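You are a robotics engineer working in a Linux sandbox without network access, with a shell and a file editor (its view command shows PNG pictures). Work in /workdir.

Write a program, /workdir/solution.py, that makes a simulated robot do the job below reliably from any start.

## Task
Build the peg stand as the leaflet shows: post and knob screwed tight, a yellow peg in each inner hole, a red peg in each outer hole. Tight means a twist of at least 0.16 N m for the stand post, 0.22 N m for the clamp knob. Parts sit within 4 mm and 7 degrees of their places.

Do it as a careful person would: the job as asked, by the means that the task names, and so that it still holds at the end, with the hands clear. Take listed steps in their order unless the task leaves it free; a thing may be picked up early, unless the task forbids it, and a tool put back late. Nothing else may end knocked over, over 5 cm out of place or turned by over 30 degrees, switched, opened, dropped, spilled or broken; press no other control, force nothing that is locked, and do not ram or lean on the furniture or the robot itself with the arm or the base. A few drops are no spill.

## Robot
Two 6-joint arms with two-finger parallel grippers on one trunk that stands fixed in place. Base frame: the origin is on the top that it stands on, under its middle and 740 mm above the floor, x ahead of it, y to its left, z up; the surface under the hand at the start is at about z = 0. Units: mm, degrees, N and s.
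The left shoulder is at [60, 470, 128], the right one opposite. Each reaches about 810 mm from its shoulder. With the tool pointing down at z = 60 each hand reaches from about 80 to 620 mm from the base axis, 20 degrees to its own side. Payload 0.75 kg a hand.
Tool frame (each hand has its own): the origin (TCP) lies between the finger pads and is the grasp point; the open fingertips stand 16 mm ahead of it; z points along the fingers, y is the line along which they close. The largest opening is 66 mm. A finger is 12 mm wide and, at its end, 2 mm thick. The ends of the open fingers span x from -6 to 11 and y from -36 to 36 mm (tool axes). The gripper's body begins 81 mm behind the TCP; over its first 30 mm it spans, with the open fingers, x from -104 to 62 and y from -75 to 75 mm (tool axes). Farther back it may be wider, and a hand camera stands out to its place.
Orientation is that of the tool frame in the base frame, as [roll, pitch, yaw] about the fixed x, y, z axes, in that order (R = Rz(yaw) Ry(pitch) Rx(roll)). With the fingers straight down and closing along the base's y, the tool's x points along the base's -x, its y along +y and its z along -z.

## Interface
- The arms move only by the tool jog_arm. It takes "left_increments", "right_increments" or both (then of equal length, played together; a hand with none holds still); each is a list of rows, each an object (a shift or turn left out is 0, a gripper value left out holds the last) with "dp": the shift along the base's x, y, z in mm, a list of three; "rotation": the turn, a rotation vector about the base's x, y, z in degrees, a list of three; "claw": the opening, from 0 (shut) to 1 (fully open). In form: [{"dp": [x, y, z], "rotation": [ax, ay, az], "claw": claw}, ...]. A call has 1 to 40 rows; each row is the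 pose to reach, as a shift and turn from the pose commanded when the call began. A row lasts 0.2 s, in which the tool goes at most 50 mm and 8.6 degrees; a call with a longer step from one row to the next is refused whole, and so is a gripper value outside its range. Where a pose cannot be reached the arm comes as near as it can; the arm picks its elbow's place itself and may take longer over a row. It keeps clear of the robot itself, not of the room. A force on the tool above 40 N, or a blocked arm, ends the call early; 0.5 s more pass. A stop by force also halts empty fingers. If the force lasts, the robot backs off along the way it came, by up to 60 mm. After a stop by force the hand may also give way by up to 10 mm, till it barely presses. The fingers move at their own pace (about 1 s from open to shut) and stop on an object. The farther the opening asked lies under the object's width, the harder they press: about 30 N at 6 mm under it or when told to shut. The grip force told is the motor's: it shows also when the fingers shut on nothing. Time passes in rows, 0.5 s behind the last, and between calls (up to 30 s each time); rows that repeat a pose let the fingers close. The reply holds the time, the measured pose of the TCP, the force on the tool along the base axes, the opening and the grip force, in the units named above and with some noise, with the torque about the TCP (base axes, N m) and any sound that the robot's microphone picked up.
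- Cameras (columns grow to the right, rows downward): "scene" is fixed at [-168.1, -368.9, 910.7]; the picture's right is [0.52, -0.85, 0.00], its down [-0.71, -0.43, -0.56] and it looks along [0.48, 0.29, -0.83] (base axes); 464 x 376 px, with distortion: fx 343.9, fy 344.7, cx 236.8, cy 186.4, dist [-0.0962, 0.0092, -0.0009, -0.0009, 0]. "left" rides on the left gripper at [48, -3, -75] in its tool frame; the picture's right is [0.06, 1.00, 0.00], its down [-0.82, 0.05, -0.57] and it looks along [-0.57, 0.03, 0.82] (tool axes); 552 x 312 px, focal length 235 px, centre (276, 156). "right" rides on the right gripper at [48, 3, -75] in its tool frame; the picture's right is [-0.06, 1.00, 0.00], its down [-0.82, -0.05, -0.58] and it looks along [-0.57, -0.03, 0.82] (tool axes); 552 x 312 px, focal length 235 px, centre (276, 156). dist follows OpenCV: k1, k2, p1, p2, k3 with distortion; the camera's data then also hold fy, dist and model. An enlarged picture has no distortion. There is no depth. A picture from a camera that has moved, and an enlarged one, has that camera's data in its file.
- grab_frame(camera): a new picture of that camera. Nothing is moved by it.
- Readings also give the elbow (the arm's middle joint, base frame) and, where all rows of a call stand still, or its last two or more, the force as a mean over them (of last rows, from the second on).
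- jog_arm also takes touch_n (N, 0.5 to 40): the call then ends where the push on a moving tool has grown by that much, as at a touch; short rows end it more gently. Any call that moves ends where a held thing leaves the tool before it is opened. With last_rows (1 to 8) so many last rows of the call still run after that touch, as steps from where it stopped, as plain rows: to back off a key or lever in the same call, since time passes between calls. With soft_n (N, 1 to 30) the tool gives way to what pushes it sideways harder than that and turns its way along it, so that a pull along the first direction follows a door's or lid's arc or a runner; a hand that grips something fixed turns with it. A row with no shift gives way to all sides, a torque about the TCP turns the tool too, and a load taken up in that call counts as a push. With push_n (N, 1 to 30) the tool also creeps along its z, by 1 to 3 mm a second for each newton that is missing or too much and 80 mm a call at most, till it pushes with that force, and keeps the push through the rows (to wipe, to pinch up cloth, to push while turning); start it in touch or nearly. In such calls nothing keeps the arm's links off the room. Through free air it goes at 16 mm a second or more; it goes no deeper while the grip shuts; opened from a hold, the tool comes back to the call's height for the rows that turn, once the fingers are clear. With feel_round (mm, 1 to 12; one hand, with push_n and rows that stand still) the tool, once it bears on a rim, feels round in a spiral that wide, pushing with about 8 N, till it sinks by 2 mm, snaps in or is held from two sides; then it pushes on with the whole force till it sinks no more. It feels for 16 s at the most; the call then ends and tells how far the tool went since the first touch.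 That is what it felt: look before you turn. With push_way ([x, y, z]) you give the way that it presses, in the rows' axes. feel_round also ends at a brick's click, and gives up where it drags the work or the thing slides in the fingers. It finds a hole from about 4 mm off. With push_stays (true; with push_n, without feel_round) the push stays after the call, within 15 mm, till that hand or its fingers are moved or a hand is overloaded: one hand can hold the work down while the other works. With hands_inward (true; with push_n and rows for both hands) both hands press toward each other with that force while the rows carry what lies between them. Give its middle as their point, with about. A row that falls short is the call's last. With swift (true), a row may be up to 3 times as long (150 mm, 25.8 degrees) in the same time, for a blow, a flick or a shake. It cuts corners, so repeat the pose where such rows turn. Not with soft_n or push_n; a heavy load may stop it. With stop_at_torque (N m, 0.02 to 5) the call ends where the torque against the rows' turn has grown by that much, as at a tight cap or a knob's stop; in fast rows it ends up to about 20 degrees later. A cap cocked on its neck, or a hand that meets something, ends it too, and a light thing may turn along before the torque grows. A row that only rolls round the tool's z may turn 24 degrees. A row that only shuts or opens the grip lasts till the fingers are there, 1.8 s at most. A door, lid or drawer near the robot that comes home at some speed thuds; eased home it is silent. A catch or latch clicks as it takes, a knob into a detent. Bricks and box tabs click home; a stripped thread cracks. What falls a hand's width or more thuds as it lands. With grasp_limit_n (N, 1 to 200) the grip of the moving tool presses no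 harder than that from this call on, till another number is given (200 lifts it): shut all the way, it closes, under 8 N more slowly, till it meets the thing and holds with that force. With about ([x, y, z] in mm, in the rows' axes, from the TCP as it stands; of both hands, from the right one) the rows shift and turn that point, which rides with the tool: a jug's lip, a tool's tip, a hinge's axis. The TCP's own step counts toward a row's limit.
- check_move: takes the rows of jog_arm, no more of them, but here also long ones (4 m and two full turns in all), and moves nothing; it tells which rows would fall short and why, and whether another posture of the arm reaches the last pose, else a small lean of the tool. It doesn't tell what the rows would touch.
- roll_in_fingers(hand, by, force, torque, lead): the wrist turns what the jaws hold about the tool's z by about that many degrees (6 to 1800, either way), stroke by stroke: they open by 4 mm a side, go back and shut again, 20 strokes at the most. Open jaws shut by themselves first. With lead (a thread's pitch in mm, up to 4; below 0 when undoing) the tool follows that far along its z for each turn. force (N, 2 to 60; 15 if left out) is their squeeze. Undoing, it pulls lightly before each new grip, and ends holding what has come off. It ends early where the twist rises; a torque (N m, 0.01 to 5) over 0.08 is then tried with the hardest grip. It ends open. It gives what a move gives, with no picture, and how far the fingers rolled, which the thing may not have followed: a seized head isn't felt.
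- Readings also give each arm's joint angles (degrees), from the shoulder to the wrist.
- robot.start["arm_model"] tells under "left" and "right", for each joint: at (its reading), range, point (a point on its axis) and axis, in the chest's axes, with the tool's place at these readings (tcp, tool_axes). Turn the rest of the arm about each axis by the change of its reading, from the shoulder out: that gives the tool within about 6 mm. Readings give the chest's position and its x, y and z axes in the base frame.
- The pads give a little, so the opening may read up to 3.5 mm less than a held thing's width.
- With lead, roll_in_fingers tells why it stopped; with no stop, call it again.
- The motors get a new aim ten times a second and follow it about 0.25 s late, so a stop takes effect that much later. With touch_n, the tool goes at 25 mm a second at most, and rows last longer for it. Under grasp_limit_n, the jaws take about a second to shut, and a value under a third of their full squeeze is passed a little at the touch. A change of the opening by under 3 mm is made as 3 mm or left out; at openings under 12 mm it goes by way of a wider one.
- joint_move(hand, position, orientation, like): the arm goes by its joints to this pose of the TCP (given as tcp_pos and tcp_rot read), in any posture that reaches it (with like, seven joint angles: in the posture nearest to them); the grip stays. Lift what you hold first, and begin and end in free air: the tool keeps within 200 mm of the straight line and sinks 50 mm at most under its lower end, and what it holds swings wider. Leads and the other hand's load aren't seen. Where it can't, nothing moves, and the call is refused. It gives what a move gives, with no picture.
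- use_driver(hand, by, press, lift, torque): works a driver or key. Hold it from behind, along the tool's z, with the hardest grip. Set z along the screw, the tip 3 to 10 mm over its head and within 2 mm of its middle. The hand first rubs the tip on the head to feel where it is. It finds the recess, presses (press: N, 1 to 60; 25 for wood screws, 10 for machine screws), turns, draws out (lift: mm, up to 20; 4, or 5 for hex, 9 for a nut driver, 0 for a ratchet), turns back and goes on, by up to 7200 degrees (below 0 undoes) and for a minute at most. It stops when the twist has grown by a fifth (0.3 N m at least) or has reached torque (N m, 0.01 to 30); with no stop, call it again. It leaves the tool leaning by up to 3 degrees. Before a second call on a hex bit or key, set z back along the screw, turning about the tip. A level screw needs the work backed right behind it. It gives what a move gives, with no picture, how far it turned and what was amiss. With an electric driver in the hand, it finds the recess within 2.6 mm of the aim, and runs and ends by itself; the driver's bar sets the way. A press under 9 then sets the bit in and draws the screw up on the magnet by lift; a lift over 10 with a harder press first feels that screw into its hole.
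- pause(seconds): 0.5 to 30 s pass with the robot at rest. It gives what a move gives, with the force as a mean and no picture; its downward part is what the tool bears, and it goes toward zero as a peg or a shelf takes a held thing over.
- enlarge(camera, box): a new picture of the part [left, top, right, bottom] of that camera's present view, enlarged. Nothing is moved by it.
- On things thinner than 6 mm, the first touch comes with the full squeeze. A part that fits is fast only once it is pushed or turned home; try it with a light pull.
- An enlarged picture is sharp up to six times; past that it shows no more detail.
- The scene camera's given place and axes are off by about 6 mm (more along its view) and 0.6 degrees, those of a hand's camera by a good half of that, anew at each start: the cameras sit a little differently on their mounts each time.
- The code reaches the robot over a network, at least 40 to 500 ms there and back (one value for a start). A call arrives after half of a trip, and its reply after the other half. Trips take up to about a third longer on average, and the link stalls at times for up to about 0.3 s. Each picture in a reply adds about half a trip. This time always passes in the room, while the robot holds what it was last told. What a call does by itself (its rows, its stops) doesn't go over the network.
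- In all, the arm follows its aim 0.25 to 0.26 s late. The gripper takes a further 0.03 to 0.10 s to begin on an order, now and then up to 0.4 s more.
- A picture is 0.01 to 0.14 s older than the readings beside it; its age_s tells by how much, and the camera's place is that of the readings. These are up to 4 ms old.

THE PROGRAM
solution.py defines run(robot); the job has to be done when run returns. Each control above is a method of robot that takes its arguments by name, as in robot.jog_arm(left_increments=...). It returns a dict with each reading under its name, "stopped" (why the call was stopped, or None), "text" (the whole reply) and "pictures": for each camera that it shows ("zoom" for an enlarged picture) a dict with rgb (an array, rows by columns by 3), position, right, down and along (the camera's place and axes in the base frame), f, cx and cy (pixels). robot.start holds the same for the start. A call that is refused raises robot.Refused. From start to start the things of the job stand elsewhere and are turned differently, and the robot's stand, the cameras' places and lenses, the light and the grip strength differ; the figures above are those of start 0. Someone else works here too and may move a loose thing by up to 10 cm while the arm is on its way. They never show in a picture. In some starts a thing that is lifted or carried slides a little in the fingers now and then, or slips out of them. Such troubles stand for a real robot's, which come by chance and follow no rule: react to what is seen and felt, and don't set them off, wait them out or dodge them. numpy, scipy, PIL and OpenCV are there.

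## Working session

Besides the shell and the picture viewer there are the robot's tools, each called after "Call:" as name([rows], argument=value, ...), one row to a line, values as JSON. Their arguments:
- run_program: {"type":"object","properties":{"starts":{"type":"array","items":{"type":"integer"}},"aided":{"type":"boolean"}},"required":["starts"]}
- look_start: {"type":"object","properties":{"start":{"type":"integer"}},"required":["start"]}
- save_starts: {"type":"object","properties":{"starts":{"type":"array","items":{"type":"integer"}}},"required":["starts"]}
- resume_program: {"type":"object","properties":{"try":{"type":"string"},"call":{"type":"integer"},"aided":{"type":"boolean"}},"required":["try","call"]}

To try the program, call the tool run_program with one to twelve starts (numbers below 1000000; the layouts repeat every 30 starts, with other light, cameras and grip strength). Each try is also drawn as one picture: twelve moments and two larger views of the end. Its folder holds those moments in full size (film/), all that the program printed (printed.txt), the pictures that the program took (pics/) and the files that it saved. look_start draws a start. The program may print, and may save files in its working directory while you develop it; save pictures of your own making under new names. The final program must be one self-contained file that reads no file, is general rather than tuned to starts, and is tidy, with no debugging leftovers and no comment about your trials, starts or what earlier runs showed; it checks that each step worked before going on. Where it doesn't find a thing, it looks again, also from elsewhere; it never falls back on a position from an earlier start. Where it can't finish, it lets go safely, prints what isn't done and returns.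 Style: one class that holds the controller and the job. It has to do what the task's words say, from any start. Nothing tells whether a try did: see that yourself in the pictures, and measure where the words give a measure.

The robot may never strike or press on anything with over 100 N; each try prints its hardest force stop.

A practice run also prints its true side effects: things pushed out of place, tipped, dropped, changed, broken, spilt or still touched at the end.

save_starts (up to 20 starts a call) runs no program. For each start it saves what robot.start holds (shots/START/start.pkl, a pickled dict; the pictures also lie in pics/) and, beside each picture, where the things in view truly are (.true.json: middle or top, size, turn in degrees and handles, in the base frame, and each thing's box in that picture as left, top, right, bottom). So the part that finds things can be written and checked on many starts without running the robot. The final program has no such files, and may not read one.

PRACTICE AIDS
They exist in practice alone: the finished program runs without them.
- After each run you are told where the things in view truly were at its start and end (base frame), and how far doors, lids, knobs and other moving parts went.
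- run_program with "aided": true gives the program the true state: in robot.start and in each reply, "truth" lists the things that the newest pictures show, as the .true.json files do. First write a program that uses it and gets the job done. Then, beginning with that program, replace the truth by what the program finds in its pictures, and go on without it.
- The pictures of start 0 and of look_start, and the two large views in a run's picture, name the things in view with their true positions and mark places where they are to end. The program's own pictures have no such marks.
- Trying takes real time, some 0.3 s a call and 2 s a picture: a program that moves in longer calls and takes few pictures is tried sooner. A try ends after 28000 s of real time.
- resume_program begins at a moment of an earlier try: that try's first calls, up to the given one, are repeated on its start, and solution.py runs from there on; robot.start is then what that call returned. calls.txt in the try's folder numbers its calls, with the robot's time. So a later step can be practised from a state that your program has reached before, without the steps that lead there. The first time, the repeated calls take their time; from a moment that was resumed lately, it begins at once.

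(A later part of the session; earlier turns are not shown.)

Call:
run_program(starts=[152,159,160,164,168,169,170,174,175,178,179,162], aided=true)

```text
start 152: the program ran to its end; ended at 1545 s after 827 calls; force stops 0; side effects: none; picture: runs/047_start152/film.png
truly, at the start (base frame, mm): weighted foot middle [236.0, -33.0, 28.0], turned 31.0 degrees; arm hub middle [418.0, 104.0, 25.0], turned 91.0 degrees; peg arm middle [254.0, 304.0, 20.0], turned 100.0 degrees; yellow hanging peg middle [272.0, -197.0, 46.0], turned -89.0 degrees; red hanging peg middle [274.0, -297.0, 46.0], turned -89.0 degrees; peg arm middle [315.0, 246.0, 27.0], turned -89.0 degrees; yellow hanging peg middle [338.0, -245.0, 46.0], turned -89.0 degrees; red hanging peg middle [273.0, -247.0, 46.0], turned -89.0 degrees; peg arm middle [375.0, 247.0, 27.0], turned -89.0 degrees; yellow hanging peg middle [340.0, -345.0, 46.0], turned -89.0 degrees; red hanging peg middle [337.0, -195.0, 46.0], turned -89.0 degrees; yellow hanging peg middle [275.0, -347.0, 46.0], turned -89.0 degrees; red hanging peg middle [339.0, -295.0, 46.0], turned -89.0 degrees; stand post middle [553.0, -66.0, 19.0], turned -99.0 degrees; clamp knob middle [454.0, -274.0, 18.0], turned -89.0 degrees; peg stand board middle [389.0, -5.0, 27.0], turned -89.0 degrees
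truly, at the end (base frame, mm): weighted foot middle [314.0, -55.0, 28.0], turned 17.0 degrees; arm hub middle [313.0, -55.0, 251.0], turned -153.0 degrees; peg arm middle [277.0, 15.0, 251.0], turned 118.0 degrees; yellow hanging peg middle [348.0, -121.0, 243.0], turned -64.0 degrees; red hanging peg middle [427.0, 3.0, 242.0], turned -152.0 degrees; peg arm middle [350.0, -125.0, 252.0], turned -63.0 degrees; yellow hanging peg middle [278.0, 11.0, 243.0], turned -63.0 degrees; red hanging peg middle [254.0, 57.0, 241.0], turned -61.0 degrees; peg arm middle [244.0, -92.0, 251.0], turned -152.0 degrees; yellow hanging peg middle [247.0, -90.0, 242.0], turned 28.0 degrees; red hanging peg middle [373.0, -168.0, 242.0], turned -64.0 degrees; peg arm middle [384.0, -19.0, 252.0], turned 27.0 degrees; yellow hanging peg middle [381.0, -21.0, 243.0], turned 27.0 degrees; red hanging peg middle [201.0, -115.0, 242.0], turned -153.0 degrees; stand post middle [314.0, -55.0, 157.0], turned -127.0 degrees; clamp knob middle [314.0, -55.0, 278.0], turned 179.0 degrees
The peg stand is built.

start 159: the program ran to its end; ended at 1810 s after 937 calls; force stops 0; side effects: none; picture: runs/047_start159/film.png
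truly, at the start (base frame, mm): weighted foot middle [306.0, -56.0, 28.0], turned -1.0 degrees; arm hub middle [525.0, -144.0, 25.0], turned 125.0 degrees; peg arm middle [259.0, 335.0, 10.0], turned -25.0 degrees; yellow hanging peg middle [235.0, -182.0, 46.0], turned -97.0 degrees; red hanging peg middle [223.0, -281.0, 46.0], turned -97.0 degrees; peg arm middle [343.0, 189.0, 25.0], turned -105.0 degrees; yellow hanging peg middle [294.0, -239.0, 46.0], turned -97.0 degrees; red hanging peg middle [229.0, -231.0, 46.0], turned -97.0 degrees; peg arm middle [548.0, 243.0, 15.0], turned -95.0 degrees; yellow hanging peg middle [282.0, -338.0, 46.0], turned -97.0 degrees; red hanging peg middle [299.0, -189.0, 46.0], turned -97.0 degrees; peg arm middle [482.0, 309.0, 25.0], turned -125.0 degrees; yellow hanging peg middle [218.0, -331.0, 46.0], turned -97.0 degrees; red hanging peg middle [288.0, -288.0, 46.0], turned -97.0 degrees; stand post middle [429.0, -144.0, 22.0], turned -166.0 degrees; clamp knob middle [404.0, -282.0, 18.0], turned -97.0 degrees
truly, at the end (base frame, mm): weighted foot middle [284.0, -47.0, 28.0], turned -8.0 degrees; arm hub middle [284.0, -47.0, 251.0], turned -148.0 degrees; peg arm middle [215.0, -86.0, 251.0], turned -151.0 degrees; yellow hanging peg middle [323.0, -111.0, 243.0], turned -57.0 degrees; red hanging peg middle [215.0, 60.0, 242.0], turned 123.0 degrees; peg arm middle [325.0, -115.0, 252.0], turned -59.0 degrees; yellow hanging peg middle [348.0, -9.0, 243.0], turned -149.0 degrees; red hanging peg middle [173.0, -110.0, 241.0], turned -150.0 degrees; peg arm middle [241.0, 19.0, 251.0], turned 123.0 degrees; yellow hanging peg middle [243.0, 15.0, 242.0], turned -59.0 degrees; red hanging peg middle [350.0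, -156.0, 242.0], turned -61.0 degrees; peg arm middle [351.0, -7.0, 252.0], turned 31.0 degrees; yellow hanging peg middle [219.0, -85.0, 242.0], turned 29.0 degrees; red hanging peg middle [393.0, 17.0, 241.0], turned -149.0 degrees; stand post middle [284.0, -47.0, 157.0], turned -139.0 degrees; clamp knob middle [284.0, -47.0, 278.0], turned 179.0 degrees
Trying again: row 7 steps farther than a row can; nothing moved.
The peg stand is built.

start 160: the program ran to its end; ended at 1430 s after 828 calls; force stops 0; side effects: none; picture: runs/047_start160/film.png
truly, at the start (base frame, mm): weighted foot middle [219.0, 36.0, 28.0], turned -84.0 degrees; arm hub middle [473.0, -11.0, 25.0], turned 44.0 degrees; peg arm middle [217.0, 338.0, 22.0], turned -49.0 degrees; yellow hanging peg middle [219.0, -167.0, 46.0], turned -94.0 degrees; red hanging peg middle [211.0, -267.0, 46.0], turned -94.0 degrees; peg arm middle [313.0, 253.0, 27.0], turned 80.0 degrees; yellow hanging peg middle [280.0, -222.0, 46.0], turned -94.0 degrees; red hanging peg middle [215.0, -217.0, 46.0], turned -94.0 degrees; peg arm middle [362.0, 264.0, 27.0], turned -94.0 degrees; yellow hanging peg middle [272.0, -322.0, 46.0], turned -94.0 degrees; red hanging peg middle [283.0, -172.0, 46.0], turned -94.0 degrees; peg arm middle [453.0, 225.0, 26.0], turned -128.0 degrees; yellow hanging peg middle [207.0, -317.0, 46.0], turned -94.0 degrees; red hanging peg middle [276.0, -272.0, 46.0], turned -94.0 degrees; stand post middle [474.0, -102.0, 21.0], turned 107.0 degrees; clamp knob middle [411.0, -256.0, 18.0], turned 25.0 degrees
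truly, at the end (base frame, mm): weighted foot middle [270.0, -24.0, 28.0], turned -82.0 degrees; arm hub middle [270.0, -24.0, 251.0], turned 13.0 degrees; peg arm middle [193.0, -43.0, 251.0], turned -166.0 degrees; yellow hanging peg middle [344.0, -8.0, 243.0], turned -167.0 degrees; red hanging peg middle [395.0, 3.0, 241.0], turned -168.0 degrees; peg arm middle [347.0, -8.0, 251.0], turned 12.0 degrees; yellow hanging peg middle [287.0, -97.0, 243.0], turned -79.0 degrees; red hanging peg middle [297.0, -147.0, 241.0], turned -78.0 degrees; peg arm middle [287.0, -101.0, 252.0], turned -78.0 degrees; yellow hanging peg middle [251.0, 49.0, 243.0], turned -77.0 degrees; red hanging peg middle [238.0, 98.0, 241.0], turned -75.0 degrees; peg arm middle [250.0, 52.0, 251.0], turned 105.0 degrees; yellow hanging peg middle [197.0, -42.0, 242.0], turned 16.0 degrees; red hanging peg middle [147.0, -55.0, 242.0], turned -165.0 degrees; stand post middle [270.0, -24.0, 157.0], turned -83.0 degrees; clamp knob middle [270.0, -24.0, 278.0], turned 167.0 degrees
Trying again: the arm 3 is not where it was.
The peg stand is built.

start 164: the program ran to its end; ended at 1787 s after 915 calls; force stops 0; side effects: none; picture: runs/047_start164/film.png
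truly, at the start (base frame, mm): weighted foot middle [303.0, -57.0, 28.0], turned -98.0 degrees; arm hub middle [479.0, 8.0, 25.0], turned -74.0 degrees; peg arm middle [289.0, 261.0, 27.0], turned -97.0 degrees; yellow hanging peg middle [245.0, -178.0, 46.0], turned -97.0 degrees; red hanging peg middle [233.0, -277.0, 46.0], turned -97.0 degrees; peg arm middle [349.0, 254.0, 27.0], turned -97.0 degrees; yellow hanging peg middle [304.0, -236.0, 46.0], turned -97.0 degrees; red hanging peg middle [239.0, -228.0, 46.0], turned -97.0 degrees; peg arm middle [313.0, 72.0, 15.0], turned -7.0 degrees; yellow hanging peg middle [292.0, -335.0, 46.0], turned -97.0 degrees; red hanging peg middle [310.0, -186.0, 46.0], turned -97.0 degrees; peg arm middle [514.0, 301.0, 25.0], turned -145.0 degrees; yellow hanging peg middle [227.0, -327.0, 46.0], turned -97.0 degrees; red hanging peg middle [298.0, -285.0, 46.0], turned -97.0 degrees; stand post middle [502.0, -102.0, 21.0], turned -77.0 degrees; clamp knob middle [414.0, -279.0, 18.0], turned -97.0 degrees
truly, at the end (base frame, mm): weighted foot middle [273.0, -37.0, 28.0], turned -99.0 degrees; arm hub middle [273.0, -37.0, 251.0], turned -67.0 degrees; peg arm middle [305.0, -109.0, 252.0], turned -66.0 degrees; yellow hanging peg middle [205.0, -68.0, 243.0], turned -150.0 degrees; red hanging peg middle [218.0, 78.0, 241.0], turned 116.0 degrees; peg arm middle [345.0, -5.0, 252.0], turned 24.0 degrees; yellow hanging peg middle [342.0, -7.0, 243.0], turned -158.0 degrees; red hanging peg middle [158.0, -90.0, 241.0], turned -157.0 degrees; peg arm middle [239.0, 34.0, 251.0], turned 116.0 degrees; yellow hanging peg middle [241.0, 30.0, 242.0], turned -65.0 degrees; red hanging peg middle [324.0, -153.0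, 242.0], turned -68.0 degrees; peg arm middle [202.0, -70.0, 251.0], turned -154.0 degrees; yellow hanging peg middle [304.0, -105.0, 244.0], turned 112.0 degrees; red hanging peg middle [389.0, 15.0, 242.0], turned -155.0 degrees; stand post middle [273.0, -37.0, 157.0], turned -117.0 degrees; clamp knob middle [273.0, -37.0, 278.0], turned 167.0 degrees
The peg stand is built.

start 168: the program ran to its end; ended at 1803 s after 877 calls; force stops 0; side effects: none; picture: runs/047_start168/film.png
truly, at the start (base frame, mm): weighted foot middle [234.0, 3.0, 28.0], turned 67.0 degrees; arm hub middle [422.0, -17.0, 25.0], turned 50.0 degrees; peg arm middle [225.0, 236.0, 10.0], turned -22.0 degrees; yellow hanging peg middle [207.0, -195.0, 46.0], turned -100.0 degrees; red hanging peg middle [191.0, -294.0, 46.0], turned -100.0 degrees; peg arm middle [254.0, 341.0, 12.0], turned 84.0 degrees; yellow hanging peg middle [263.0, -255.0, 46.0], turned -100.0 degrees; red hanging peg middle [199.0, -244.0, 46.0], turned -100.0 degrees; peg arm middle [539.0, 234.0, 15.0], turned 73.0 degrees; yellow hanging peg middle [247.0, -354.0, 46.0], turned -100.0 degrees; red hanging peg middle [271.0, -206.0, 46.0], turned -100.0 degrees; peg arm middle [443.0, 251.0, 26.0], turned -102.0 degrees; yellow hanging peg middle [183.0, -343.0, 46.0], turned -100.0 degrees; red hanging peg middle [255.0, -304.0, 46.0], turned -100.0 degrees; stand post middle [314.0, -221.0, 22.0], turned 166.0 degrees; clamp knob middle [372.0, -304.0, 18.0], turned -100.0 degrees
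truly, at the end (base frame, mm): weighted foot middle [264.0, -47.0, 28.0], turned 67.0 degrees; arm hub middle [264.0, -47.0, 251.0], turned -152.0 degrees; peg arm middle [303.0, -116.0, 251.0], turned -60.0 degrees; yellow hanging peg middle [301.0, -113.0, 243.0], turned -61.0 degrees; red hanging peg middle [207.0, 66.0, 241.0], turned 117.0 degrees; peg arm middle [196.0, -86.0, 251.0], turned -150.0 degrees; yellow hanging peg middle [230.0, 20.0, 243.0], turned -63.0 degrees; red hanging peg middle [154.0, -110.0, 241.0], turned -150.0 degrees; peg arm middle [334.0, -11.0, 252.0], turned 27.0 degrees; yellow hanging peg middle [199.0, -84.0, 243.0], turned 30.0 degrees; red hanging peg middle [326.0, -158.0, 241.0], turned -61.0 degrees; peg arm middle [229.0, 23.0, 251.0], turned 117.0 degrees; yellow hanging peg middle [331.0, -13.0, 243.0], turned 27.0 degrees; red hanging peg middle [377.0, 10.0, 241.0], turned -152.0 degrees; stand post middle [264.0, -47.0, 157.0], turned -79.0 degrees; clamp knob middle [264.0, -47.0, 278.0], turned 154.0 degrees
Trying again: the hub is not where it was.
Trying again: no free way for the left hand.
Trying again: no free way for the left hand.
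Trying again: no free way for the left hand.
The peg stand is built.

start 169: the program ran to its end; ended at 1638 s after 909 calls; force stops 0; side effects: none; picture: runs/047_start169/film.png
truly, at the start (base frame, mm): weighted foot middle [215.0, 37.0, 28.0], turned -29.0 degrees; arm hub middle [424.0, -34.0, 25.0], turned -92.0 degrees; peg arm middle [202.0, 340.0, 11.0], turned 100.0 degrees; yellow hanging peg middle [194.0, -152.0, 46.0], turned -98.0 degrees; red hanging peg middle [180.0, -251.0, 46.0], turned -98.0 degrees; peg arm middle [245.0, 184.0, 23.0], turned 168.0 degrees; yellow hanging peg middle [251.0, -210.0, 46.0], turned -98.0 degrees; red hanging peg middle [187.0, -202.0, 46.0], turned -98.0 degrees; peg arm middle [361.0, 271.0, 27.0], turned -98.0 degrees; yellow hanging peg middle [238.0, -310.0, 46.0], turned -98.0 degrees; red hanging peg middle [258.0, -161.0, 46.0], turned -98.0 degrees; peg arm middle [484.0, 293.0, 15.0], turned 63.0 degrees; yellow hanging peg middle [174.0, -301.0, 46.0], turned -98.0 degrees; red hanging peg middle [245.0, -260.0, 46.0], turned -98.0 degrees; stand post middle [386.0, -140.0, 22.0], turned -138.0 degrees; clamp knob middle [382.0, -257.0, 18.0], turned -44.0 degrees
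truly, at the end (base frame, mm): weighted foot middle [242.0, -28.0, 28.0], turned -30.0 degrees; arm hub middle [243.0, -27.0, 251.0], turned 22.0 degrees; peg arm middle [317.0, -1.0, 251.0], turned 19.0 degrees; yellow hanging peg middle [173.0, -56.0, 242.0], turned -154.0 degrees; red hanging peg middle [285.0, -147.0, 241.0], turned 110.0 degrees; peg arm middle [170.0, -58.0, 251.0], turned -157.0 degrees; yellow hanging peg middle [214.0, 42.0, 243.0], turned -67.0 degrees; red hanging peg middle [126.0, -77.0, 241.0], turned -157.0 degrees; peg arm middle [213.0, 45.0, 252.0], turned 113.0 degrees; yellow hanging peg middle [313.0, -3.0, 242.0], turned -162.0 degrees; red hanging peg middle [194.0, 90.0, 242.0], turned -68.0 degrees; peg arm middle [269.0, -102.0, 252.0], turned -71.0 degrees; yellow hanging peg middle [268.0, -98.0, 243.0], turned 108.0 degrees; red hanging peg middle [362.0, 14.0, 241.0], turned -161.0 degrees; stand post middle [242.0, -28.0, 157.0], turned -172.0 degrees; clamp knob middle [242.0, -28.0, 278.0], turned 103.0 degrees
The peg stand is built.

start 170: the program ran to its end; ended at 1624 s after 835 calls; force stops 0; side effects: none; picture: runs/047_start170/film.png
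truly, at the start (base frame, mm): weighted foot middle [276.0, -2.0, 28.0], turned -9.0 degrees; arm hub middle [472.0, 184.0, 25.0], turned 79.0 degrees; peg arm middle [194.0, 201.0, 26.0], turned 79.0 degrees; yellow hanging peg middle [209.0, -160.0, 46.0], turned -92.0 degrees; red hanging peg middle [206.0, -260.0, 46.0], turned -92.0 degrees; peg arm middle [272.0, 279.0, 27.0], turned -92.0 degrees; yellow hanging peg middle [273.0, -212.0, 46.0], turned -92.0 degrees; red hanging peg middle [208.0, -210.0, 46.0], turned -92.0 degrees; peg arm middle [332.0, 278.0, 27.0], turned -92.0 degrees; yellow hanging peg middle [270.0, -312.0, 46.0], turned -92.0 degrees; red hanging peg middle [274.0, -162.0, 46.0], turned -92.0 degrees; peg arm middle [400.0, 300.0, 27.0], turned -103.0 degrees; yellow hanging peg middle [205.0, -310.0, 46.0], turned -92.0 degrees; red hanging peg middle [271.0, -262.0, 46.0], turned -92.0 degrees; stand post middle [482.0, -65.0, 20.0], turned 112.0 degrees; clamp knob middle [347.0, -243.0, 18.0], turned -125.0 degrees
truly, at the end (base frame, mm): weighted foot middle [245.0, -23.0, 28.0], turned -6.0 degrees; arm hub middle [245.0, -22.0, 251.0], turned -57.0 degrees; peg arm middle [313.0, 18.0, 251.0], turned 30.0 degrees; yellow hanging peg middle [181.0, -61.0, 244.0], turned -147.0 degrees; red hanging peg middle [137.0, -88.0, 243.0], turned -146.0 degrees; peg arm middle [178.0, -63.0, 252.0], turned -149.0 degrees; yellow hanging peg middle [204.0, 42.0, 244.0], turned -57.0 degrees; red hanging peg middle [355.0, 43.0, 242.0], turned -148.0 degrees; peg arm middle [203.0, 44.0, 252.0], turned 123.0 degrees; yellow hanging peg middle [309.0, 16.0, 242.0], turned 30.0 degrees; red hanging peg middle [316.0, -128.0,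 241.0], turned -57.0 degrees; peg arm middle [289.0, -88.0, 251.0], turned -56.0 degrees; yellow hanging peg middle [287.0, -85.0, 243.0], turned 126.0 degrees; red hanging peg middle [176.0, 85.0, 241.0], turned 125.0 degrees; stand post middle [245.0, -23.0, 157.0], turned -104.0 degrees; clamp knob middle [245.0, -23.0, 278.0], turned 114.0 degrees
Trying again: the arm 2 is not where it was.
The peg stand is built.

start 174: the program ran to its end; ended at 1525 s after 850 calls; force stops 0; side effects: none; picture: runs/047_start174/film.png
truly, at the start (base frame, mm): weighted foot middle [225.0, 28.0, 28.0], turned -126.0 degrees; arm hub middle [515.0, -56.0, 25.0], turned -137.0 degrees; peg arm middle [259.0, 273.0, 27.0], turned -95.0 degrees; yellow hanging peg middle [226.0, -167.0, 46.0], turned -95.0 degrees; red hanging peg middle [217.0, -267.0, 46.0], turned -95.0 degrees; peg arm middle [320.0, 317.0, 26.0], turned -97.0 degrees; yellow hanging peg middle [286.0, -223.0, 46.0], turned -95.0 degrees; red hanging peg middle [222.0, -217.0, 46.0], turned -95.0 degrees; peg arm middle [526.0, 283.0, 15.0], turned 65.0 degrees; yellow hanging peg middle [277.0, -323.0, 46.0], turned -95.0 degrees; red hanging peg middle [291.0, -174.0, 46.0], turned -95.0 degrees; peg arm middle [404.0, 316.0, 26.0], turned -68.0 degrees; yellow hanging peg middle [212.0, -317.0, 46.0], turned -95.0 degrees; red hanging peg middle [282.0, -273.0, 46.0], turned -95.0 degrees; stand post middle [335.0, -187.0, 22.0], turned 86.0 degrees; clamp knob middle [398.0, -264.0, 18.0], turned -95.0 degrees
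truly, at the end (base frame, mm): weighted foot middle [259.0, -24.0, 28.0], turned -130.0 degrees; arm hub middle [258.0, -24.0, 251.0], turned -160.0 degrees; peg arm middle [229.0, 49.0, 251.0], turned 113.0 degrees; yellow hanging peg middle [189.0, -51.0, 243.0], turned -157.0 degrees; red hanging peg middle [141.0, -71.0, 241.0], turned 26.0 degrees; peg arm middle [186.0, -53.0, 251.0], turned -157.0 degrees; yellow hanging peg middle [286.0, -94.0, 243.0], turned -70.0 degrees; red hanging peg middle [305.0, -142.0, 242.0], turned -67.0 degrees; peg arm middle [332.0, 4.0, 252.0], turned 21.0 degrees; yellow hanging peg middle [230.0, 45.0, 242.0], turned -68.0 degrees; red hanging peg middle [377.0, 21.0, 241.0], turned -159.0 degrees; peg arm middle [287.0, -97.0, 252.0], turned -68.0 degrees; yellow hanging peg middle [329.0, 3.0, 243.0], turned 21.0 degrees; red hanging peg middle [210.0, 93.0, 241.0], turned 113.0 degrees; stand post middle [259.0, -24.0, 157.0], turned -83.0 degrees; clamp knob middle [259.0, -24.0, 278.0], turned 148.0 degrees
The peg stand is built.

start 175: the program ran to its end; ended at 1568 s after 853 calls; force stops 0; side effects: none; picture: runs/047_start175/film.png
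truly, at the start (base frame, mm): weighted foot middle [309.0, 6.0, 28.0], turned -14.0 degrees; arm hub middle [479.0, -73.0, 25.0], turned 142.0 degrees; peg arm middle [276.0, 284.0, 27.0], turned 81.0 degrees; yellow hanging peg middle [199.0, -123.0, 46.0], turned -99.0 degrees; red hanging peg middle [183.0, -222.0, 46.0], turned -99.0 degrees; peg arm middle [320.0, 305.0, 27.0], turned -99.0 degrees; yellow hanging peg middle [255.0, -183.0, 46.0], turned -99.0 degrees; red hanging peg middle [191.0, -172.0, 46.0], turned -99.0 degrees; peg arm middle [399.0, 352.0, 20.0], turned 86.0 degrees; yellow hanging peg middle [239.0, -282.0, 46.0], turned -99.0 degrees; red hanging peg middle [263.0, -134.0, 46.0], turned -99.0 degrees; peg arm middle [484.0, 313.0, 15.0], turned 119.0 degrees; yellow hanging peg middle [175.0, -271.0, 46.0], turned -99.0 degrees; red hanging peg middle [247.0, -232.0, 46.0], turned -99.0 degrees; stand post middle [352.0, -152.0, 22.0], turned -133.0 degrees; clamp knob middle [364.0, -231.0, 18.0], turned -99.0 degrees
truly, at the end (base frame, mm): weighted foot middle [236.0, -12.0, 28.0], turned -24.0 degrees; arm hub middle [235.0, -12.0, 251.0], turned -153.0 degrees; peg arm middle [305.0, 24.0, 252.0], turned 28.0 degrees; yellow hanging peg middle [268.0, -80.0, 243.0], turned -68.0 degrees; red hanging peg middle [289.0, -127.0, 241.0], turned 116.0 degrees; peg arm middle [198.0, 57.0, 252.0], turned 118.0 degrees; yellow hanging peg middle [302.0, 22.0, 243.0], turned -154.0 degrees; red hanging peg middle [125.0, -75.0, 241.0], turned -149.0 degrees; peg arm middle [167.0, -51.0, 251.0], turned -150.0 degrees; yellow hanging peg middle [200.0, 55.0, 243.0], turned 117.0 degrees; red hanging peg middle [175.0, 99.0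, 241.0], turned -63.0 degrees; peg arm middle [269.0, -84.0, 251.0], turned -65.0 degrees; yellow hanging peg middle [170.0, -49.0, 242.0], turned 30.0 degrees; red hanging peg middle [348.0, 47.0, 242.0], turned -153.0 degrees; stand post middle [236.0, -12.0, 157.0], turned -92.0 degrees; clamp knob middle [236.0, -12.0, 278.0], turned 139.0 degrees
The peg stand is built.

start 178: the program ran to its end; ended at 1552 s after 858 calls; force stops 0; side effects: none; picture: runs/047_start178/film.png
truly, at the start (base frame, mm): weighted foot middle [228.0, 65.0, 28.0], turned -18.0 degrees; arm hub middle [425.0, 48.0, 25.0], turned -83.0 degrees; peg arm middle [288.0, 288.0, 27.0], turned -42.0 degrees; yellow hanging peg middle [235.0, -188.0, 46.0], turned -89.0 degrees; red hanging peg middle [236.0, -288.0, 46.0], turned -89.0 degrees; peg arm middle [149.0, 334.0, 14.0], turned 82.0 degrees; yellow hanging peg middle [300.0, -237.0, 46.0], turned -89.0 degrees; red hanging peg middle [235.0, -238.0, 46.0], turned -89.0 degrees; peg arm middle [444.0, 248.0, 15.0], turned 92.0 degrees; yellow hanging peg middle [301.0, -337.0, 46.0], turned -89.0 degrees; red hanging peg middle [300.0, -187.0, 46.0], turned -89.0 degrees; peg arm middle [401.0, 255.0, 27.0], turned -89.0 degrees; yellow hanging peg middle [236.0, -338.0, 46.0], turned -89.0 degrees; red hanging peg middle [301.0, -287.0, 46.0], turned -89.0 degrees; stand post middle [517.0, -100.0, 19.0], turned -83.0 degrees; clamp knob middle [359.0, -260.0, 18.0], turned 155.0 degrees
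truly, at the end (base frame, mm): weighted foot middle [270.0, -41.0, 28.0], turned -17.0 degrees; arm hub middle [270.0, -41.0, 251.0], turned -145.0 degrees; peg arm middle [312.0, -107.0, 251.0], turned -58.0 degrees; yellow hanging peg middle [310.0, -104.0, 242.0], turned -58.0 degrees; red hanging peg middle [170.0, -118.0, 241.0], turned 39.0 degrees; peg arm middle [207.0, -88.0, 252.0], turned -142.0 degrees; yellow hanging peg middle [211.0, -86.0, 244.0], turned -145.0 degrees; red hanging peg middle [375.0, 31.0, 243.0], turned -145.0 degrees; peg arm middle [335.0, 3.0, 252.0], turned 34.0 degrees; yellow hanging peg middle [226.0, 18.0, 242.0], turned -55.0 degrees; red hanging peg middle [338.0, -149.0, 241.0], turned -60.0 degrees; peg arm middle [223.0, 22.0, 251.0], turned 127.0 degrees; yellow hanging peg middle [332.0, 1.0, 243.0], turned 33.0 degrees; red hanging peg middle [194.0, 61.0, 241.0], turned -55.0 degrees; stand post middle [270.0, -41.0, 157.0], turned -41.0 degrees; clamp knob middle [270.0, -41.0, 278.0], turned 29.0 degrees
Trying again: the arm 3 has shifted in the fingers.
Trying again: no way to change the grip on the arm 3.
Trying again: no way to change the grip on the arm 3.
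Trying again: no room to put the arm 3 down.
The peg stand is built.

start 179: the program ran to its end; ended at 1532 s after 850 calls; force stops 0; side effects: none; picture: runs/047_start179/film.png
truly, at the start (base frame, mm): weighted foot middle [228.0, -56.0, 28.0], turned -90.0 degrees; arm hub middle [446.0, -129.0, 25.0], turned 72.0 degrees; peg arm middle [251.0, 253.0, 27.0], turned -51.0 degrees; yellow hanging peg middle [302.0, -216.0, 46.0], turned -82.0 degrees; red hanging peg middle [315.0, -315.0, 46.0], turned -82.0 degrees; peg arm middle [350.0, 304.0, 18.0], turned 116.0 degrees; yellow hanging peg middle [373.0, -257.0, 46.0], turned -82.0 degrees; red hanging peg middle [309.0, -266.0, 46.0], turned -82.0 degrees; peg arm middle [293.0, 118.0, 15.0], turned 178.0 degrees; yellow hanging peg middle [386.0, -356.0, 46.0], turned -82.0 degrees; red hanging peg middle [366.0, -208.0, 46.0], turned -82.0 degrees; peg arm middle [483.0, 312.0, 15.0], turned 127.0 degrees; yellow hanging peg middle [322.0, -365.0, 46.0], turned -82.0 degrees; red hanging peg middle [380.0, -307.0, 46.0], turned -82.0 degrees; stand post middle [422.0, -212.0, 22.0], turned -162.0 degrees; clamp knob middle [491.0, -272.0, 18.0], turned -82.0 degrees
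truly, at the end (base frame, mm): weighted foot middle [310.0, -62.0, 28.0], turned -100.0 degrees; arm hub middle [310.0, -62.0, 251.0], turned 125.0 degrees; peg arm middle [355.0, -126.0, 252.0], turned -55.0 degrees; yellow hanging peg middle [371.0, -18.0, 243.0], turned -144.0 degrees; red hanging peg middle [210.0, -139.0, 243.0], turned 39.0 degrees; peg arm middle [262.0, 1.0, 251.0], turned 128.0 degrees; yellow hanging peg middle [251.0, -106.0, 244.0], turned -141.0 degrees; red hanging peg middle [233.0, 39.0, 241.0], turned -51.0 degrees; peg arm middle [247.0, -110.0, 252.0], turned -142.0 degrees; yellow hanging peg middle [353.0, -122.0, 243.0], turned -57.0 degrees; red hanging peg middle [413.0, 14.0, 242.0], turned -143.0 degrees; peg arm middle [374.0, -15.0, 252.0], turned 36.0 degrees; yellow hanging peg middle [264.0, -1.0, 244.0], turned -55.0 degrees; red hanging peg middle [384.0, -165.0, 242.0], turned -57.0 degrees; stand post middle [310.0, -62.0, 157.0], turned -78.0 degrees; clamp knob middle [310.0, -62.0, 278.0], turned 44.0 degrees
The peg stand is built.

start 162: the program ran to its end; ended at 1737 s after 814 calls; force stops 0; side effects: none; picture: runs/047_start162/film.png
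truly, at the start (base frame, mm): weighted foot middle [314.0, -30.0, 28.0], turned 79.0 degrees; arm hub middle [388.0, 109.0, 25.0], turned -77.0 degrees; peg arm middle [197.0, 158.0, 10.0], turned 10.0 degrees; yellow hanging peg middle [220.0, -193.0, 46.0], turned -94.0 degrees; red hanging peg middle [213.0, -293.0, 46.0], turned -94.0 degrees; peg arm middle [203.0, 323.0, 14.0], turned -95.0 degrees; yellow hanging peg middle [281.0, -248.0, 46.0], turned -94.0 degrees; red hanging peg middle [217.0, -243.0, 46.0], turned -94.0 degrees; peg arm middle [337.0, 259.0, 27.0], turned 131.0 degrees; yellow hanging peg middle [274.0, -348.0, 46.0], turned -94.0 degrees; red hanging peg middle [285.0, -198.0, 46.0], turned -94.0 degrees; peg arm middle [461.0, 307.0, 14.0], turned -96.0 degrees; yellow hanging peg middle [209.0, -343.0, 46.0], turned -94.0 degrees; red hanging peg middle [278.0, -298.0, 46.0], turned -94.0 degrees; stand post middle [339.0, -218.0, 131.0], turned 76.0 degrees; clamp knob middle [341.0, -292.0, 18.0], turned -129.0 degrees
truly, at the end (base frame, mm): weighted foot middle [250.0, -36.0, 28.0], turned 74.0 degrees; arm hub middle [249.0, -35.0, 251.0], turned 20.0 degrees; peg arm middle [324.0, -9.0, 252.0], turned 20.0 degrees; yellow hanging peg middle [273.0, -107.0, 243.0], turned -75.0 degrees; red hanging peg middle [133.0, -84.0, 241.0], turned -155.0 degrees; peg arm middle [273.0, -110.0, 251.0], turned -73.0 degrees; yellow hanging peg middle [180.0, -64.0, 243.0], turned -157.0 degrees; red hanging peg middle [370.0, 8.0, 242.0], turned -159.0 degrees; peg arm middle [177.0, -66.0, 252.0], turned -157.0 degrees; yellow hanging peg middle [223.0, 35.0, 243.0], turned -71.0 degrees; red hanging peg middle [288.0, -156.0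, 241.0], turned -75.0 degrees; peg arm middle [222.0, 38.0, 252.0], turned 111.0 degrees; yellow hanging peg middle [320.0, -10.0, 243.0], turned 20.0 degrees; red hanging peg middle [205.0, 84.0, 242.0], turned -69.0 degrees; stand post middle [250.0, -36.0, 157.0], turned 76.0 degrees; clamp knob middle [250.0, -36.0, 278.0], turned 120.0 degrees
The peg stand is built.
```

```bash
cd /workdir; grep -h "TROUBLE" runs/047_start{159,168,178}/log.txt | cut -c1-200; grep -c REFUSED runs/047*/log.txt | tr '\n' ' '; grep -h RIVAL runs/047*/log.txt | cut -c1-80
```

```text
[253 470s] TROUBLE row 7 steps farther than a row can; nothing moved ['fit_part', 'insert', 'insert', 'let_go', 'retreat', 'glide', 'glide', 'lead', 'lead', 'f', 'call', '_answer']
[147 298s] TROUBLE the hub is not where it was ['fit_part', 'pick', 'pick', 'lose']
[473 931s] TROUBLE no free way for the left hand ['fit_part', 'pick', 'pick', 'park', 'travel', 'travel']
[475 931s] TROUBLE no free way for the left hand ['fit_part', 'pick', 'pick', 'park', 'travel', 'travel']
[477 931s] TROUBLE no free way for the left hand ['fit_part', 'pick', 'pick', 'park', 'travel', 'travel']
[281 514s] TROUBLE the arm 3 has shifted in the fingers ['fit_part', 'regrip', 'bring']
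[284 516s] TROUBLE no way to change the grip on the arm 3 ['fit_part', 'regrip', 'change_of_grip']
[287 522s] TROUBLE no way to change the grip on the arm 3 ['fit_part', 'regrip', 'change_of_grip']
[290 528s] TROUBLE no room to put the arm 3 down ['put_aside']
runs/047_start152/log.txt:0 runs/047_start159/log.txt:1 runs/047_start160/log.txt:0 runs/047_start162/log.txt:0 runs/047_start164/log.txt:1 runs/047_start168/log.txt:1 runs/047_start169/log.txt:0 runs/047_start170/log.txt:0 runs/047_start174/log.txt:0 runs/047_start175/log.txt:0 runs/047_start178/log.txt:0 runs/047_start179/log.txt:0 [695 1303s]   RIVAL red 4 7 of 12 mark 0.78 -> 0.82
[710 1330s]   RIVAL red 4 5 of 12 mark 0.79 -> 0.82
[105 206s]   RIVAL foot 2 of 5 mark 0.76 -> 0.79
[789 1518s]   RIVAL red 4 5 of 12 mark 0.75 -> 0.78
[646 1116s]   RIVAL foot 4 of 5 mark 0.71 -> 0.83
[52 122s]   RIVAL foot 0 of 5 mark 0.70 -> 0.83
[778 1515s]   RIVAL red 4 7 of 12 mark 0.72 -> 0.78
[892 1745s]   RIVAL red 3 5 of 12 mark 0.74 -> 0.77
[245 488s]   RIVAL arm 4 0 of 1 mark 0.59 -> 0.66
[692 1446s]   RIVAL red 4 6 of 12 mark 0.76 -> 0.81
[812 1448s]   RIVAL red 2 6 of 12 mark 0.79 -> 0.82
[290 543s]   RIVAL arm 2 0 of 1 mark 0.04 -> 0.18
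[526 1012s]   RIVAL yellow 2 5 of 12 mark 0.79 -> 0.83
[683 1322s]   RIVAL red 2 6 of 12 mark 0.76 -> 0.79
[737 1432s]   RIVAL red 3 7 of 12 mark 0.78 -> 0.82
[698 1242s]   RIVAL red 2 6 of 12 mark 0.78 -> 0.83
[90 161s]   RIVAL foot 2 of 5 mark 0.73 -> 0.78
[572 1038s]   RIVAL yellow 2 6 of 12 mark 0.77 -> 0.81
[713 1308s]   RIVAL red 1 7 of 12 mark 0.77 -> 0.82
[59 122s]   RIVAL foot 3 of 5 mark 0.73 -> 0.79
[274 489s]   RIVAL arm 3 4 of 12 mark 0.59 -> 0.63
[281 514s]   RIVAL arm 3 1 of 12 mark 0.70 -> 0.79
[711 1285s]   RIVAL red 3 5 of 12 mark 0.77 -> 0.80
```

```bash
cd /workdir && ./lg 047_start159 232 275 150 | grep -v " true \|yaws\|see s"; echo; ./lg 047_start168 462 482 150 | grep -v " true \|yaws\|see s"; grep -l "RIVAL arm 4 0 of 1 mark 0.59" runs/047*/log.txt
```

```text
[232 440s] see l f290 chi 18 foot:84 knob:80 arm3:76 mat [79, 86]
[233 442s] jaws r 66 -> 65.9 0.0
[235 449s] travel r watch [60.3 8.6 80.4 22.3 36.3 -84.3] calls 2 miss 4.6 cpu 0.1
[236 449s] see r f455 chi 33 post:78 hub:87 arm3:76 arm4:81 mat [88, 83, 88]
[237 451s] glide l [1.2 0.3 -11.] err [0.8 1.4 0.1] [-0.2 0. 0.] F [-8.6 8.6 -8.3] 
[238 451s] see l f452 chi 4 foot:87 hub:88 arm3:76 mat []
[239 451s] see r f447 chi 7 foot:89 post:76 hub:87 arm3:82 arm4:80 mat [88, 86, 88]
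[240 453s] glide l [-0.1 -1.7 -2.5] err [1. -1.6 1.] [-0.1 -0.5 -0.] F [3.5 -2.5 3.5] 
[241 455s] glide l [-1. 1.6 -4.] err [-1.4 0.2 -0.1] [0.1 0.2 -0.1] F [7.5 -10.9 5.5] 
[242 456s] glide l [1.4 -0.2 -2.4] err [0.7 0.9 -1.3] [0.2 0.2 -0.1] F [9.8 -11.9 7.6] 
[243 458s] glide l [-0.8 -1. 9.8] err [0.4 0.1 0.6] [-0.1 0.1 0.2] F [-8.8 9.2 -8.7] 
[244 459s] glide l [-0.4 -0.1 -6.6] err [0.6 0.3 0.1] [0. -0.2 -0.3] F [10.6 -10.3 6.8] 
[245 460s] glide l [-0.6 -0.3 -2.6] err [-1.2 0. -0.] [-0.3 -0. 0.2] F [9.4 -11. 6.5] 
[246 462s] glide l [1.2 -0. 8.5] err [-0.4 0.9 -0.] [0. 0.1 -0.] F [-9.4 8.7 -8.1] 
[247 463s] glide l [0.4 -0.9 -6.] err [0.6 -1.9 -0.5] [0. 0.1 0.] F [9.4 -10.6 7.5] 
[248 464s] glide l [-0.6 1.9 -2.] err [0.3 0.1 -0.1] [-0. 0.1 -0.1] F [9.6 -12. 7.] 
[249 466s] glide l [0. 0. -10.8] err [-0.3 0.4 1.1] [0. -0. 0.] F [10.1 -11.2 5.6] push
[250 466s] see r f447 chi 5 foot:89 post:76 hub:86 arm3:83 arm4:80 mat [88, 87, 88]
[251 469s] glide l [0. 0.1 -12.9] err [-0.5 1. 1.3] [-0.1 -0. -0.1] F [9.3 -10.2 5.9] push
[252 469s] see r f448 chi 4 foot:89 post:76 hub:86 arm3:84 arm4:81 mat [88, 87, 88]
[253 470s] jaws l 43.0 -> 42.8 0.0
[254 470s] REFUSED jog_arm row 7 steps farther than a row can; nothing moved [] []
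[253 470s] TROUBLE row 7 steps farther than a row can; nothing moved ['fit_part', 'insert', 'insert', 'let_go', 'retreat', 'glide', 'glide', 'lead', '
[254 472s] glide l [0. 0. 36.] err [2.9 -2.8 0.3] [-1.1 -1.1 -0.1] F [-8.5 9.3 -9.2] 
[256 472s] STEP fit_part ('arm',)
[256 472s] PICK arm 3 left cost 0.3 w 27 T [48.4 0. 0.3] tilt 40
[258 481s] travel r park [-9. -22.2 98.9 0.9 105.1 -7.8] calls 2 miss 6.3 cpu 0.1
[259 482s] jaws l 43.0 -> 42.8 0.0
[261 488s] travel l pick [-25.6 20.3 57. -45. 113.3 94.] calls 2 miss 9.1 cpu 0.1
[262 488s] see l f500 chi 29 hub:84 y1:84 y2:85 y3:82 y4:85 r1:81 r2:79 r3:81 r4:80 arm3:88 mat [70, 81, 82]
[263 491s] glide l [-14. -17.3 -28.9] err [1.4 0.1 1.5] [-0.2 -0.6 0.2] F [10.2 -3.9 3.7] 
[264 491s] see l f297 chi 12 hub:81 knob:86 y1:78 y2:77 y3:77 y4:70 r1:81 r2:78 r3:73 r4:72 arm3:88 mat [85, 82, 83]
[265 493s] glide l [-12.2 -9.4 -15.4] err [-0.9 -0. -1.5] [-0.1 0.3 -0.1] F [9.9 -4.9 1.4] 
[266 495s] glide l [0.9 0. 1.5] err [0.1 1. 2.6] [0.2 -0.2 -0.] F [-8.7 5.5 -3.6] 
[267 496s] glide l [-0.1 -1. -2.6] err [0.4 -0.4 -1.8] [-0.1 0.1 -0.1] F [0.3 0.5 3.7] 
[268 498s] jaws l 0 -> 25.6 33.4
[269 499s] glide l [0. 0. 10.] err [0.1 -0.9 -1.2] [-0.1 0.1 -0.1] F [-8.8 4.4 -4.4] push
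[270 501s] glide l [-0.1 0.9 11.2] err [0.1 -1. 0.6] [-0.2 -0.1 0.3] F [-4. 1.1 -3.6] push
[271 503s] glide l [0. 0. 40.] err [0.5 -1.6 -0.8] [-0.4 -0.1 0.4] F [-9.3 5.9 -5.5] 
[272 503s] see l f235 chi 4 knob:88 y1:75 y2:81 y4:81 r1:73 r2:75 r3:72 r4:75 arm3:85 mat [88, 83, 83]
[272 503s] picked, slip [-0.8 -0.6 -2.6] [-0. 0.5 -0.3]
[272 503s] INSERT arm 3 left hub 0 cost 0.0
[275 512s] travel l insert [-59.9 -22.6 107.1 3.9 54.6 -16.7] calls 3 miss 8.1 cpu 0.1

[462 914s] jaws l 44 -> 44.0 0.1
[463 916s] glide l [28.5 8.9 -17.4] err [0.6 -0.3 0.3] [-0. 0. 0.1] F [0.1 -1.9 2.7] 
[464 916s] see l f253 chi 1 foot:84 post:89 mat [87, 88]
[465 919s] glide l [16.4 4.5 -9.9] err [0.6 -0.7 0.3] [-0.1 -0.1 0.1] F [-0.3 -1.7 3.4] 
[466 920s] jaws l 0 -> 20.5 33.8
[467 925s] glide l [-19.3 -141.5 2.] err [7.9 7. -2.2] [0.2 0.2 1.8] F [-0.3 22.2 -4.4] push
[468 926s] glide l [-7.9 -7. 2.2] err [0.2 0.4 -2.1] [0.2 0.6 0.3] F [0.6 18.5 -8.6] push
[469 928s] glide l [0. 0. 0.] err [-4.3 -2.4 -0.1] [-0.1 0.3 -0.5] F [-0.9 3.9 -3.3] 
[470 929s] jaws l 66 -> 65.9 0.1
[471 931s] glide l [-44.7 -12.4 29.5] err [6.1 -0.5 0.4] [-0.3 0.3 0.2] F [0.1 16.3 -0.1] 
[473 931s] see l f283 chi 2 foot:83 post:89 mat [87]
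[473 931s] STEP fit_part ('yellow',)
[473 931s] PICK yellow 2 right cost 0.2 w 25 T [-0.9 -3.2 80.3] tilt 40
[473 931s] TROUBLE no free way for the left hand ['fit_part', 'pick', 'pick', 'park', 'travel', 'travel']
[475 931s] STEP fit_part ('yellow',)
[475 931s] PICK yellow 2 right cost 0.2 w 25 T [-0.9 -3.2 80.3] tilt 40
[475 931s] TROUBLE no free way for the left hand ['fit_part', 'pick', 'pick', 'park', 'travel', 'travel']
[477 931s] STEP fit_part ('yellow',)
[477 931s] PICK yellow 2 right cost 0.3 w 25 T [-0.9 -3.2 80.3] tilt 40
[477 931s] TROUBLE no free way for the left hand ['fit_part', 'pick', 'pick', 'park', 'travel', 'travel']
[479 931s] STEP fit_part ('yellow',)
[479 931s] PICK yellow 2 right cost 0.3 w 25 T [-0.9 -3.2 80.3] tilt 40
runs/047_start168/log.txt
```

```bash
cd /workdir && sed -n 1,153p src/d_kin.py; ./lg 047_start168 456 461 150 | grep -v " true \|yaws\|see s"; ./lg 047_start168 483 492 150 | grep -v " true \|yaws\|see s"; grep "checkpoint" runs/047_start168/log.txt | grep " 473"
```

```text
# ---------------------------------------------------------------- the arms

HANDS = ("left", "right")
SHOULDER = {"left": np.array([60.0, 470.0, 128.0]), "right": np.array([60.0, -470.0, 128.0])}
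MIRROR = {"left": np.array([-1, 1, 1, -1, 1, -1]), "right": np.ones(6)}
UPPER_ARM, FOREARM, HAND_LENGTH = np.array([59.55, 0.0, 300.0]), 300.0, 199.7
LINKS = np.array([0 * Z, UPPER_ARM, FOREARM * Z, 0 * Z, 0 * Z, HAND_LENGTH * Z])
JOINT_AXES = np.array([Z, Y, Y, Z, Y, Z])
JOINT_CROSS = np.array([cross_matrix(axis) for axis in JOINT_AXES])
BORNE = np.array([0.8, 0.75, 0.9]) * (np.arange(6)[:, None] <= [1, 2, 5])  # kg of upper arm, forearm and hand on each joint
HAND_WEIGHT_AT = np.array([-8.0, 0.0, -115.0, 1.0])
JOINT_RANGE = np.array([[-172, 172], [-101, 68], [20, 175], [-172, 172], [-103, 124], [-172, 172]]) * DEG
FRICTION = np.array([0.36, 0.55, 0.45, 0.18, 0.12, 0.36]) * DEG
ROLL_FRICTION = 0.11  # N m
GIVE = np.array([0.6, 0.15, 0.14, 0.9, 0.55, 0]) * DEG  # how far a joint gives for each N m
# What the readings don't know: joint offsets, flex for each N m, the base's pose, and a rest that changes on the way.
ARM_ERRORS = np.r_[np.array([2, 1.5, 2, 4, 3, 2, 0.08, 0.2, 0.4, 0.4]) * DEG, spread((6, 4, 2), (0.3, 0.5, 0.3)),
                   spread(0.7, 0.12)]
LEVERS = np.array([450, 450, 350, 170, 200, 90])  # about how far (mm) the hand sweeps for a radian of each joint
TRAVEL_ROOM, STRAIGHT_ELBOW, STRAIGHT_WRIST = 22.0, 29 * DEG, 13 * DEG
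ATTITUDES = pointing(*np.mgrid[0:360:15, 10:120:12, 0:360:30].reshape(3, -1) * DEG)
CLEAR_SIGHT = unit([-0.33, 0, 1])  # the line from a hand's camera (tool axes) that is farthest from the fingers


def other_hand(hand):
    return HANDS[1 - HANDS.index(hand)]


def chain(hand, q):
    """For joint angles q (or arrays of them): the tool's pose, a point on each joint's axis, and the axes."""
    sin, cos = np.sin(q)[..., None, None], np.cos(q)[..., None, None]
    turns = EYE + sin * JOINT_CROSS + (1 - cos) * (JOINT_CROSS @ JOINT_CROSS)
    R, p = EYE, SHOULDER[hand]
    points, axes = np.empty((2, *q.shape, 3))
    for i in range(6):
        points[..., i, :], axes[..., i, :] = p, R @ JOINT_AXES[i]
        R = R @ turns[..., i, :, :]
        p = p + R @ LINKS[i]
    return pose(p, R), points, axes


def link_poses(hand, q):
    """The poses of the upper arm and the forearm, with z along them."""
    _, points, axes = chain(hand, q)
    ways = unit(points[2:4] - points[1:3])
    return [pose(p, np.c_[cross_matrix(axes[1]) @ way, axes[1], way]) for p, way in zip(points[1:3], ways)]


def postures(hand, T):
    """The joint angles (elbow up; both ways of the wrist) that give the tool these poses; nan if too far."""
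    x, y, z = np.moveaxis(T[..., :3, 3] - HAND_LENGTH * T[..., :3, 2] - SHOULDER[hand], -1, 0)
    upper, kink, waist = norm(UPPER_ARM), math.atan2(UPPER_ARM[0], UPPER_ARM[2]), np.arctan2(y, x)
    bend = (x ** 2 + y ** 2 + z ** 2 - upper ** 2 - FOREARM ** 2) / (2 * upper * FOREARM)
    bend = np.arccos(np.where(np.abs(bend) < 1, bend, np.nan))
    lean = np.arctan2(np.hypot(x, y), z) - np.arctan2(FOREARM * np.sin(bend), upper + FOREARM * np.cos(bend))
    R = hinge(Y, -lean - bend) @ hinge(Z, -waist) @ T[..., :3, :3]
    return np.stack([np.stack([waist, lean - kink, bend + kink, np.arctan2(s * R[..., 1, 2], s * R[..., 0, 2]),
                               s * np.arccos(R[..., 2, 2].clip(-1, 1)), np.arctan2(s * R[..., 2, 1], -s * R[..., 2, 0])], -1)
                     for s in (1, -1)], -2)


def gravity_moments(tool, points, axes):
    """The moment (N m) of the arm's own weight about each joint."""
    centres = np.concatenate([(points[..., 1:3, :] + points[..., 2:4, :]) / 2, (tool @ HAND_WEIGHT_AT)[..., None, :3]], -2)
    levers = BORNE @ centres - BORNE.sum(1)[:, None] * points
    return (axes[..., 1] * levers[..., 0] - axes[..., 0] * levers[..., 1]) * 9.81e-3


def friction(hand, q):
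    """How far each joint trails its command when it moves: more for the two that bear the arm's weight."""
    load = np.abs(gravity_moments(*chain(hand, q))[1:3]) / [5.0, 3.2]
    return FRICTION * np.r_[1, 0.45 + 0.55 * load, 1, 1, 1]


def joint_command(hand, q, lag):
    """The pose to command so that the joints come to rest at q, each trailing by lag."""
    return chain(hand, q + lag - GIVE * gravity_moments(*chain(hand, q)))[0]


def strain(hand, q, force):
    """By how much the joints' commands must lead for the tool to press with this force."""
    tool, points, axes = chain(hand, q)
    return GIVE * (np.cross(axes, tool[:3, 3] - points) @ force) / 1000


def sharpen(hand, q, told):
    """Joint readings made finer with the reading of the tool's pose."""
    tool, points, axes = chain(hand, q)
    per_mm = 0.3 * DEG
    rows = np.vstack([np.cross(axes, tool[:3, 3] - points).T * per_mm, axes.T, np.eye(6)])
    miss = np.r_[(told[:3, 3] - tool[:3, 3]) * per_mm, turn_vector(told @ inverse(tool)), np.zeros(6)]
    return q + np.linalg.lstsq(rows, miss, rcond=None)[0]


def joint_effects(hand, q):
    return np.c_[np.eye(6), np.diag(gravity_moments(*chain(hand, q)))[:, 1:5]]


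def true_tool(arm, errors, q=None):
    """The tool's true pose at the readings q, and the twists by which the arm's errors move it."""
    effects = arm.effects if q is None else joint_effects(arm.hand, q)
    tool, points, axes = chain(arm.hand, (arm.q if q is None else q) + effects @ errors[:10])
    shoulder = pose(SHOULDER[arm.hand])
    T = shoulder @ nudge(errors[10:16]) @ inverse(shoulder) @ tool @ arm.residue
    T = pose(T[:3, 3] + errors[16:19], turn(errors[19:]) @ T[:3, :3])
    return T, np.c_[np.vstack([np.cross(points, axes).T, axes.T]) @ effects, adjoint(shoulder), adjoint(pose(T[:3, 3]))]


def reach(arm, T):
    """The readings, for both ways of the wrist, at which the tool is truly at these poses; nan if out of range."""
    shoulder = pose(SHOULDER[arm.hand])
    T = pose(T[..., :3, 3] - arm.errors[16:19], turn(-arm.errors[19:]) @ T[..., :3, :3])
    q = postures(arm.hand, shoulder @ inverse(shoulder @ nudge(arm.errors[10:16])) @ T @ inverse(arm.residue))
    q = wrap(q - arm.errors[:6] - gravity_moments(*chain(arm.hand, q)) * np.r_[0, arm.errors[6:10], 0])
    return np.where((joint_margins(q) > 2 * DEG).all(-1, keepdims=True), q, np.nan)


def sweep(change):
    """About how far (mm) the hand moves, at most, when the joints change by so much."""
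    return np.abs(change) @ LEVERS


def joint_margins(q):
    return np.minimum(q - JOINT_RANGE[:, 0], JOINT_RANGE[:, 1] - q)


def awkwardness(q):
    """A cost for postures near the joints' ends, with a stretched elbow or wrist or a twisted forearm; inf for nan."""
    bends = np.abs(q[..., [2, 4]])
    tight = np.concatenate([16 * DEG - joint_margins(q), np.array([41, 28]) * DEG - bends], -1).clip(0)
    cost = ((tight / (10 * DEG)) ** 2).sum(-1) + 0.15 * q[..., 3] ** 2
    return np.where((bends > [STRAIGHT_ELBOW, STRAIGHT_WRIST]).all(-1), cost, np.inf)


def nearest(arm, T, start):
    """The readings nearest to start at which the tool is at T, or None."""
    return min((q for q in reach(arm, T) if np.isfinite(q).all()), key=lambda q: norm(q - start), default=None)


def edge_toward(arm, T, start):
    """Readings close to start at which the tool is as nearly at T as can be, and by how much (mm) it misses."""
    q, weights = start, np.r_[np.ones(3), np.full(3, 100.0)]
    for _ in range(5):
        tool, twists = true_tool(arm, arm.errors, q)
        rows = weights[:, None] * (adjoint(pose(-tool[:3, 3])) @ twists[:, :6])
        miss = weights * np.r_[T[:3, 3] - tool[:3, 3], turn_vector(T @ inverse(tool))]
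        step = np.linalg.solve(rows.T @ rows + 4 * np.eye(6), rows.T @ miss + 4 * (start - q))
        q = np.clip(q + step.clip(-0.3, 0.3), *(JOINT_RANGE + [-2 * DEG, 2 * DEG]).T)
        if np.abs(step).max() < 1e-4:
            break
    return q, norm(miss)
[460 912s] travel l approach [-86.3 23.4 100.2 49.8 82.5 55.4] calls 5 miss 7.4 cpu 3.8
[461 912s] see l f289 chi 2 foot:83 post:89 mat [87, 87, 88]
[484 1069s] travel l park [10.8 -24.5 100.4 -7. 104.9 9.8] calls 5 miss 5.5 cpu 26.4
[485 1070s] jaws r 41.0 -> 41.0 0.0
[486 1075s] travel r pick [25.7 -32.6 148.6 39. 41.3 -70.6] calls 1 miss 10.0 cpu 0.1
[487 1075s] see r f611 chi 44 foot:81 y2:80 y3:81 r1:84 r2:76 r3:82 mat [77, 69]
[488 1078s] glide r [8.9 21.6 -29.5] err [-0.7 -0.2 -1.8] [-0.2 -0.3 -0.2] F [0.7 0.3 3.6] 
[489 1078s] see r f463 chi 7 foot:81 y2:79 r1:83 r2:81 r3:83 mat [76, 78]
[490 1080s] glide r [5.7 12. -13.3] err [-0.7 -1.2 0.8] [-0. 0.1 0.4] F [-4.4 -3. 0.7] 
[491 1082s] jaws r 0 -> 23.5 33.0
[492 1084s] glide r [0. 0. 60.] err [0.5 -1.6 -1.7] [-0.4 -0.1 -0.] F [0.1 -0.6 -5.6] 
[473 931s] checkpoint 14 call 473
```

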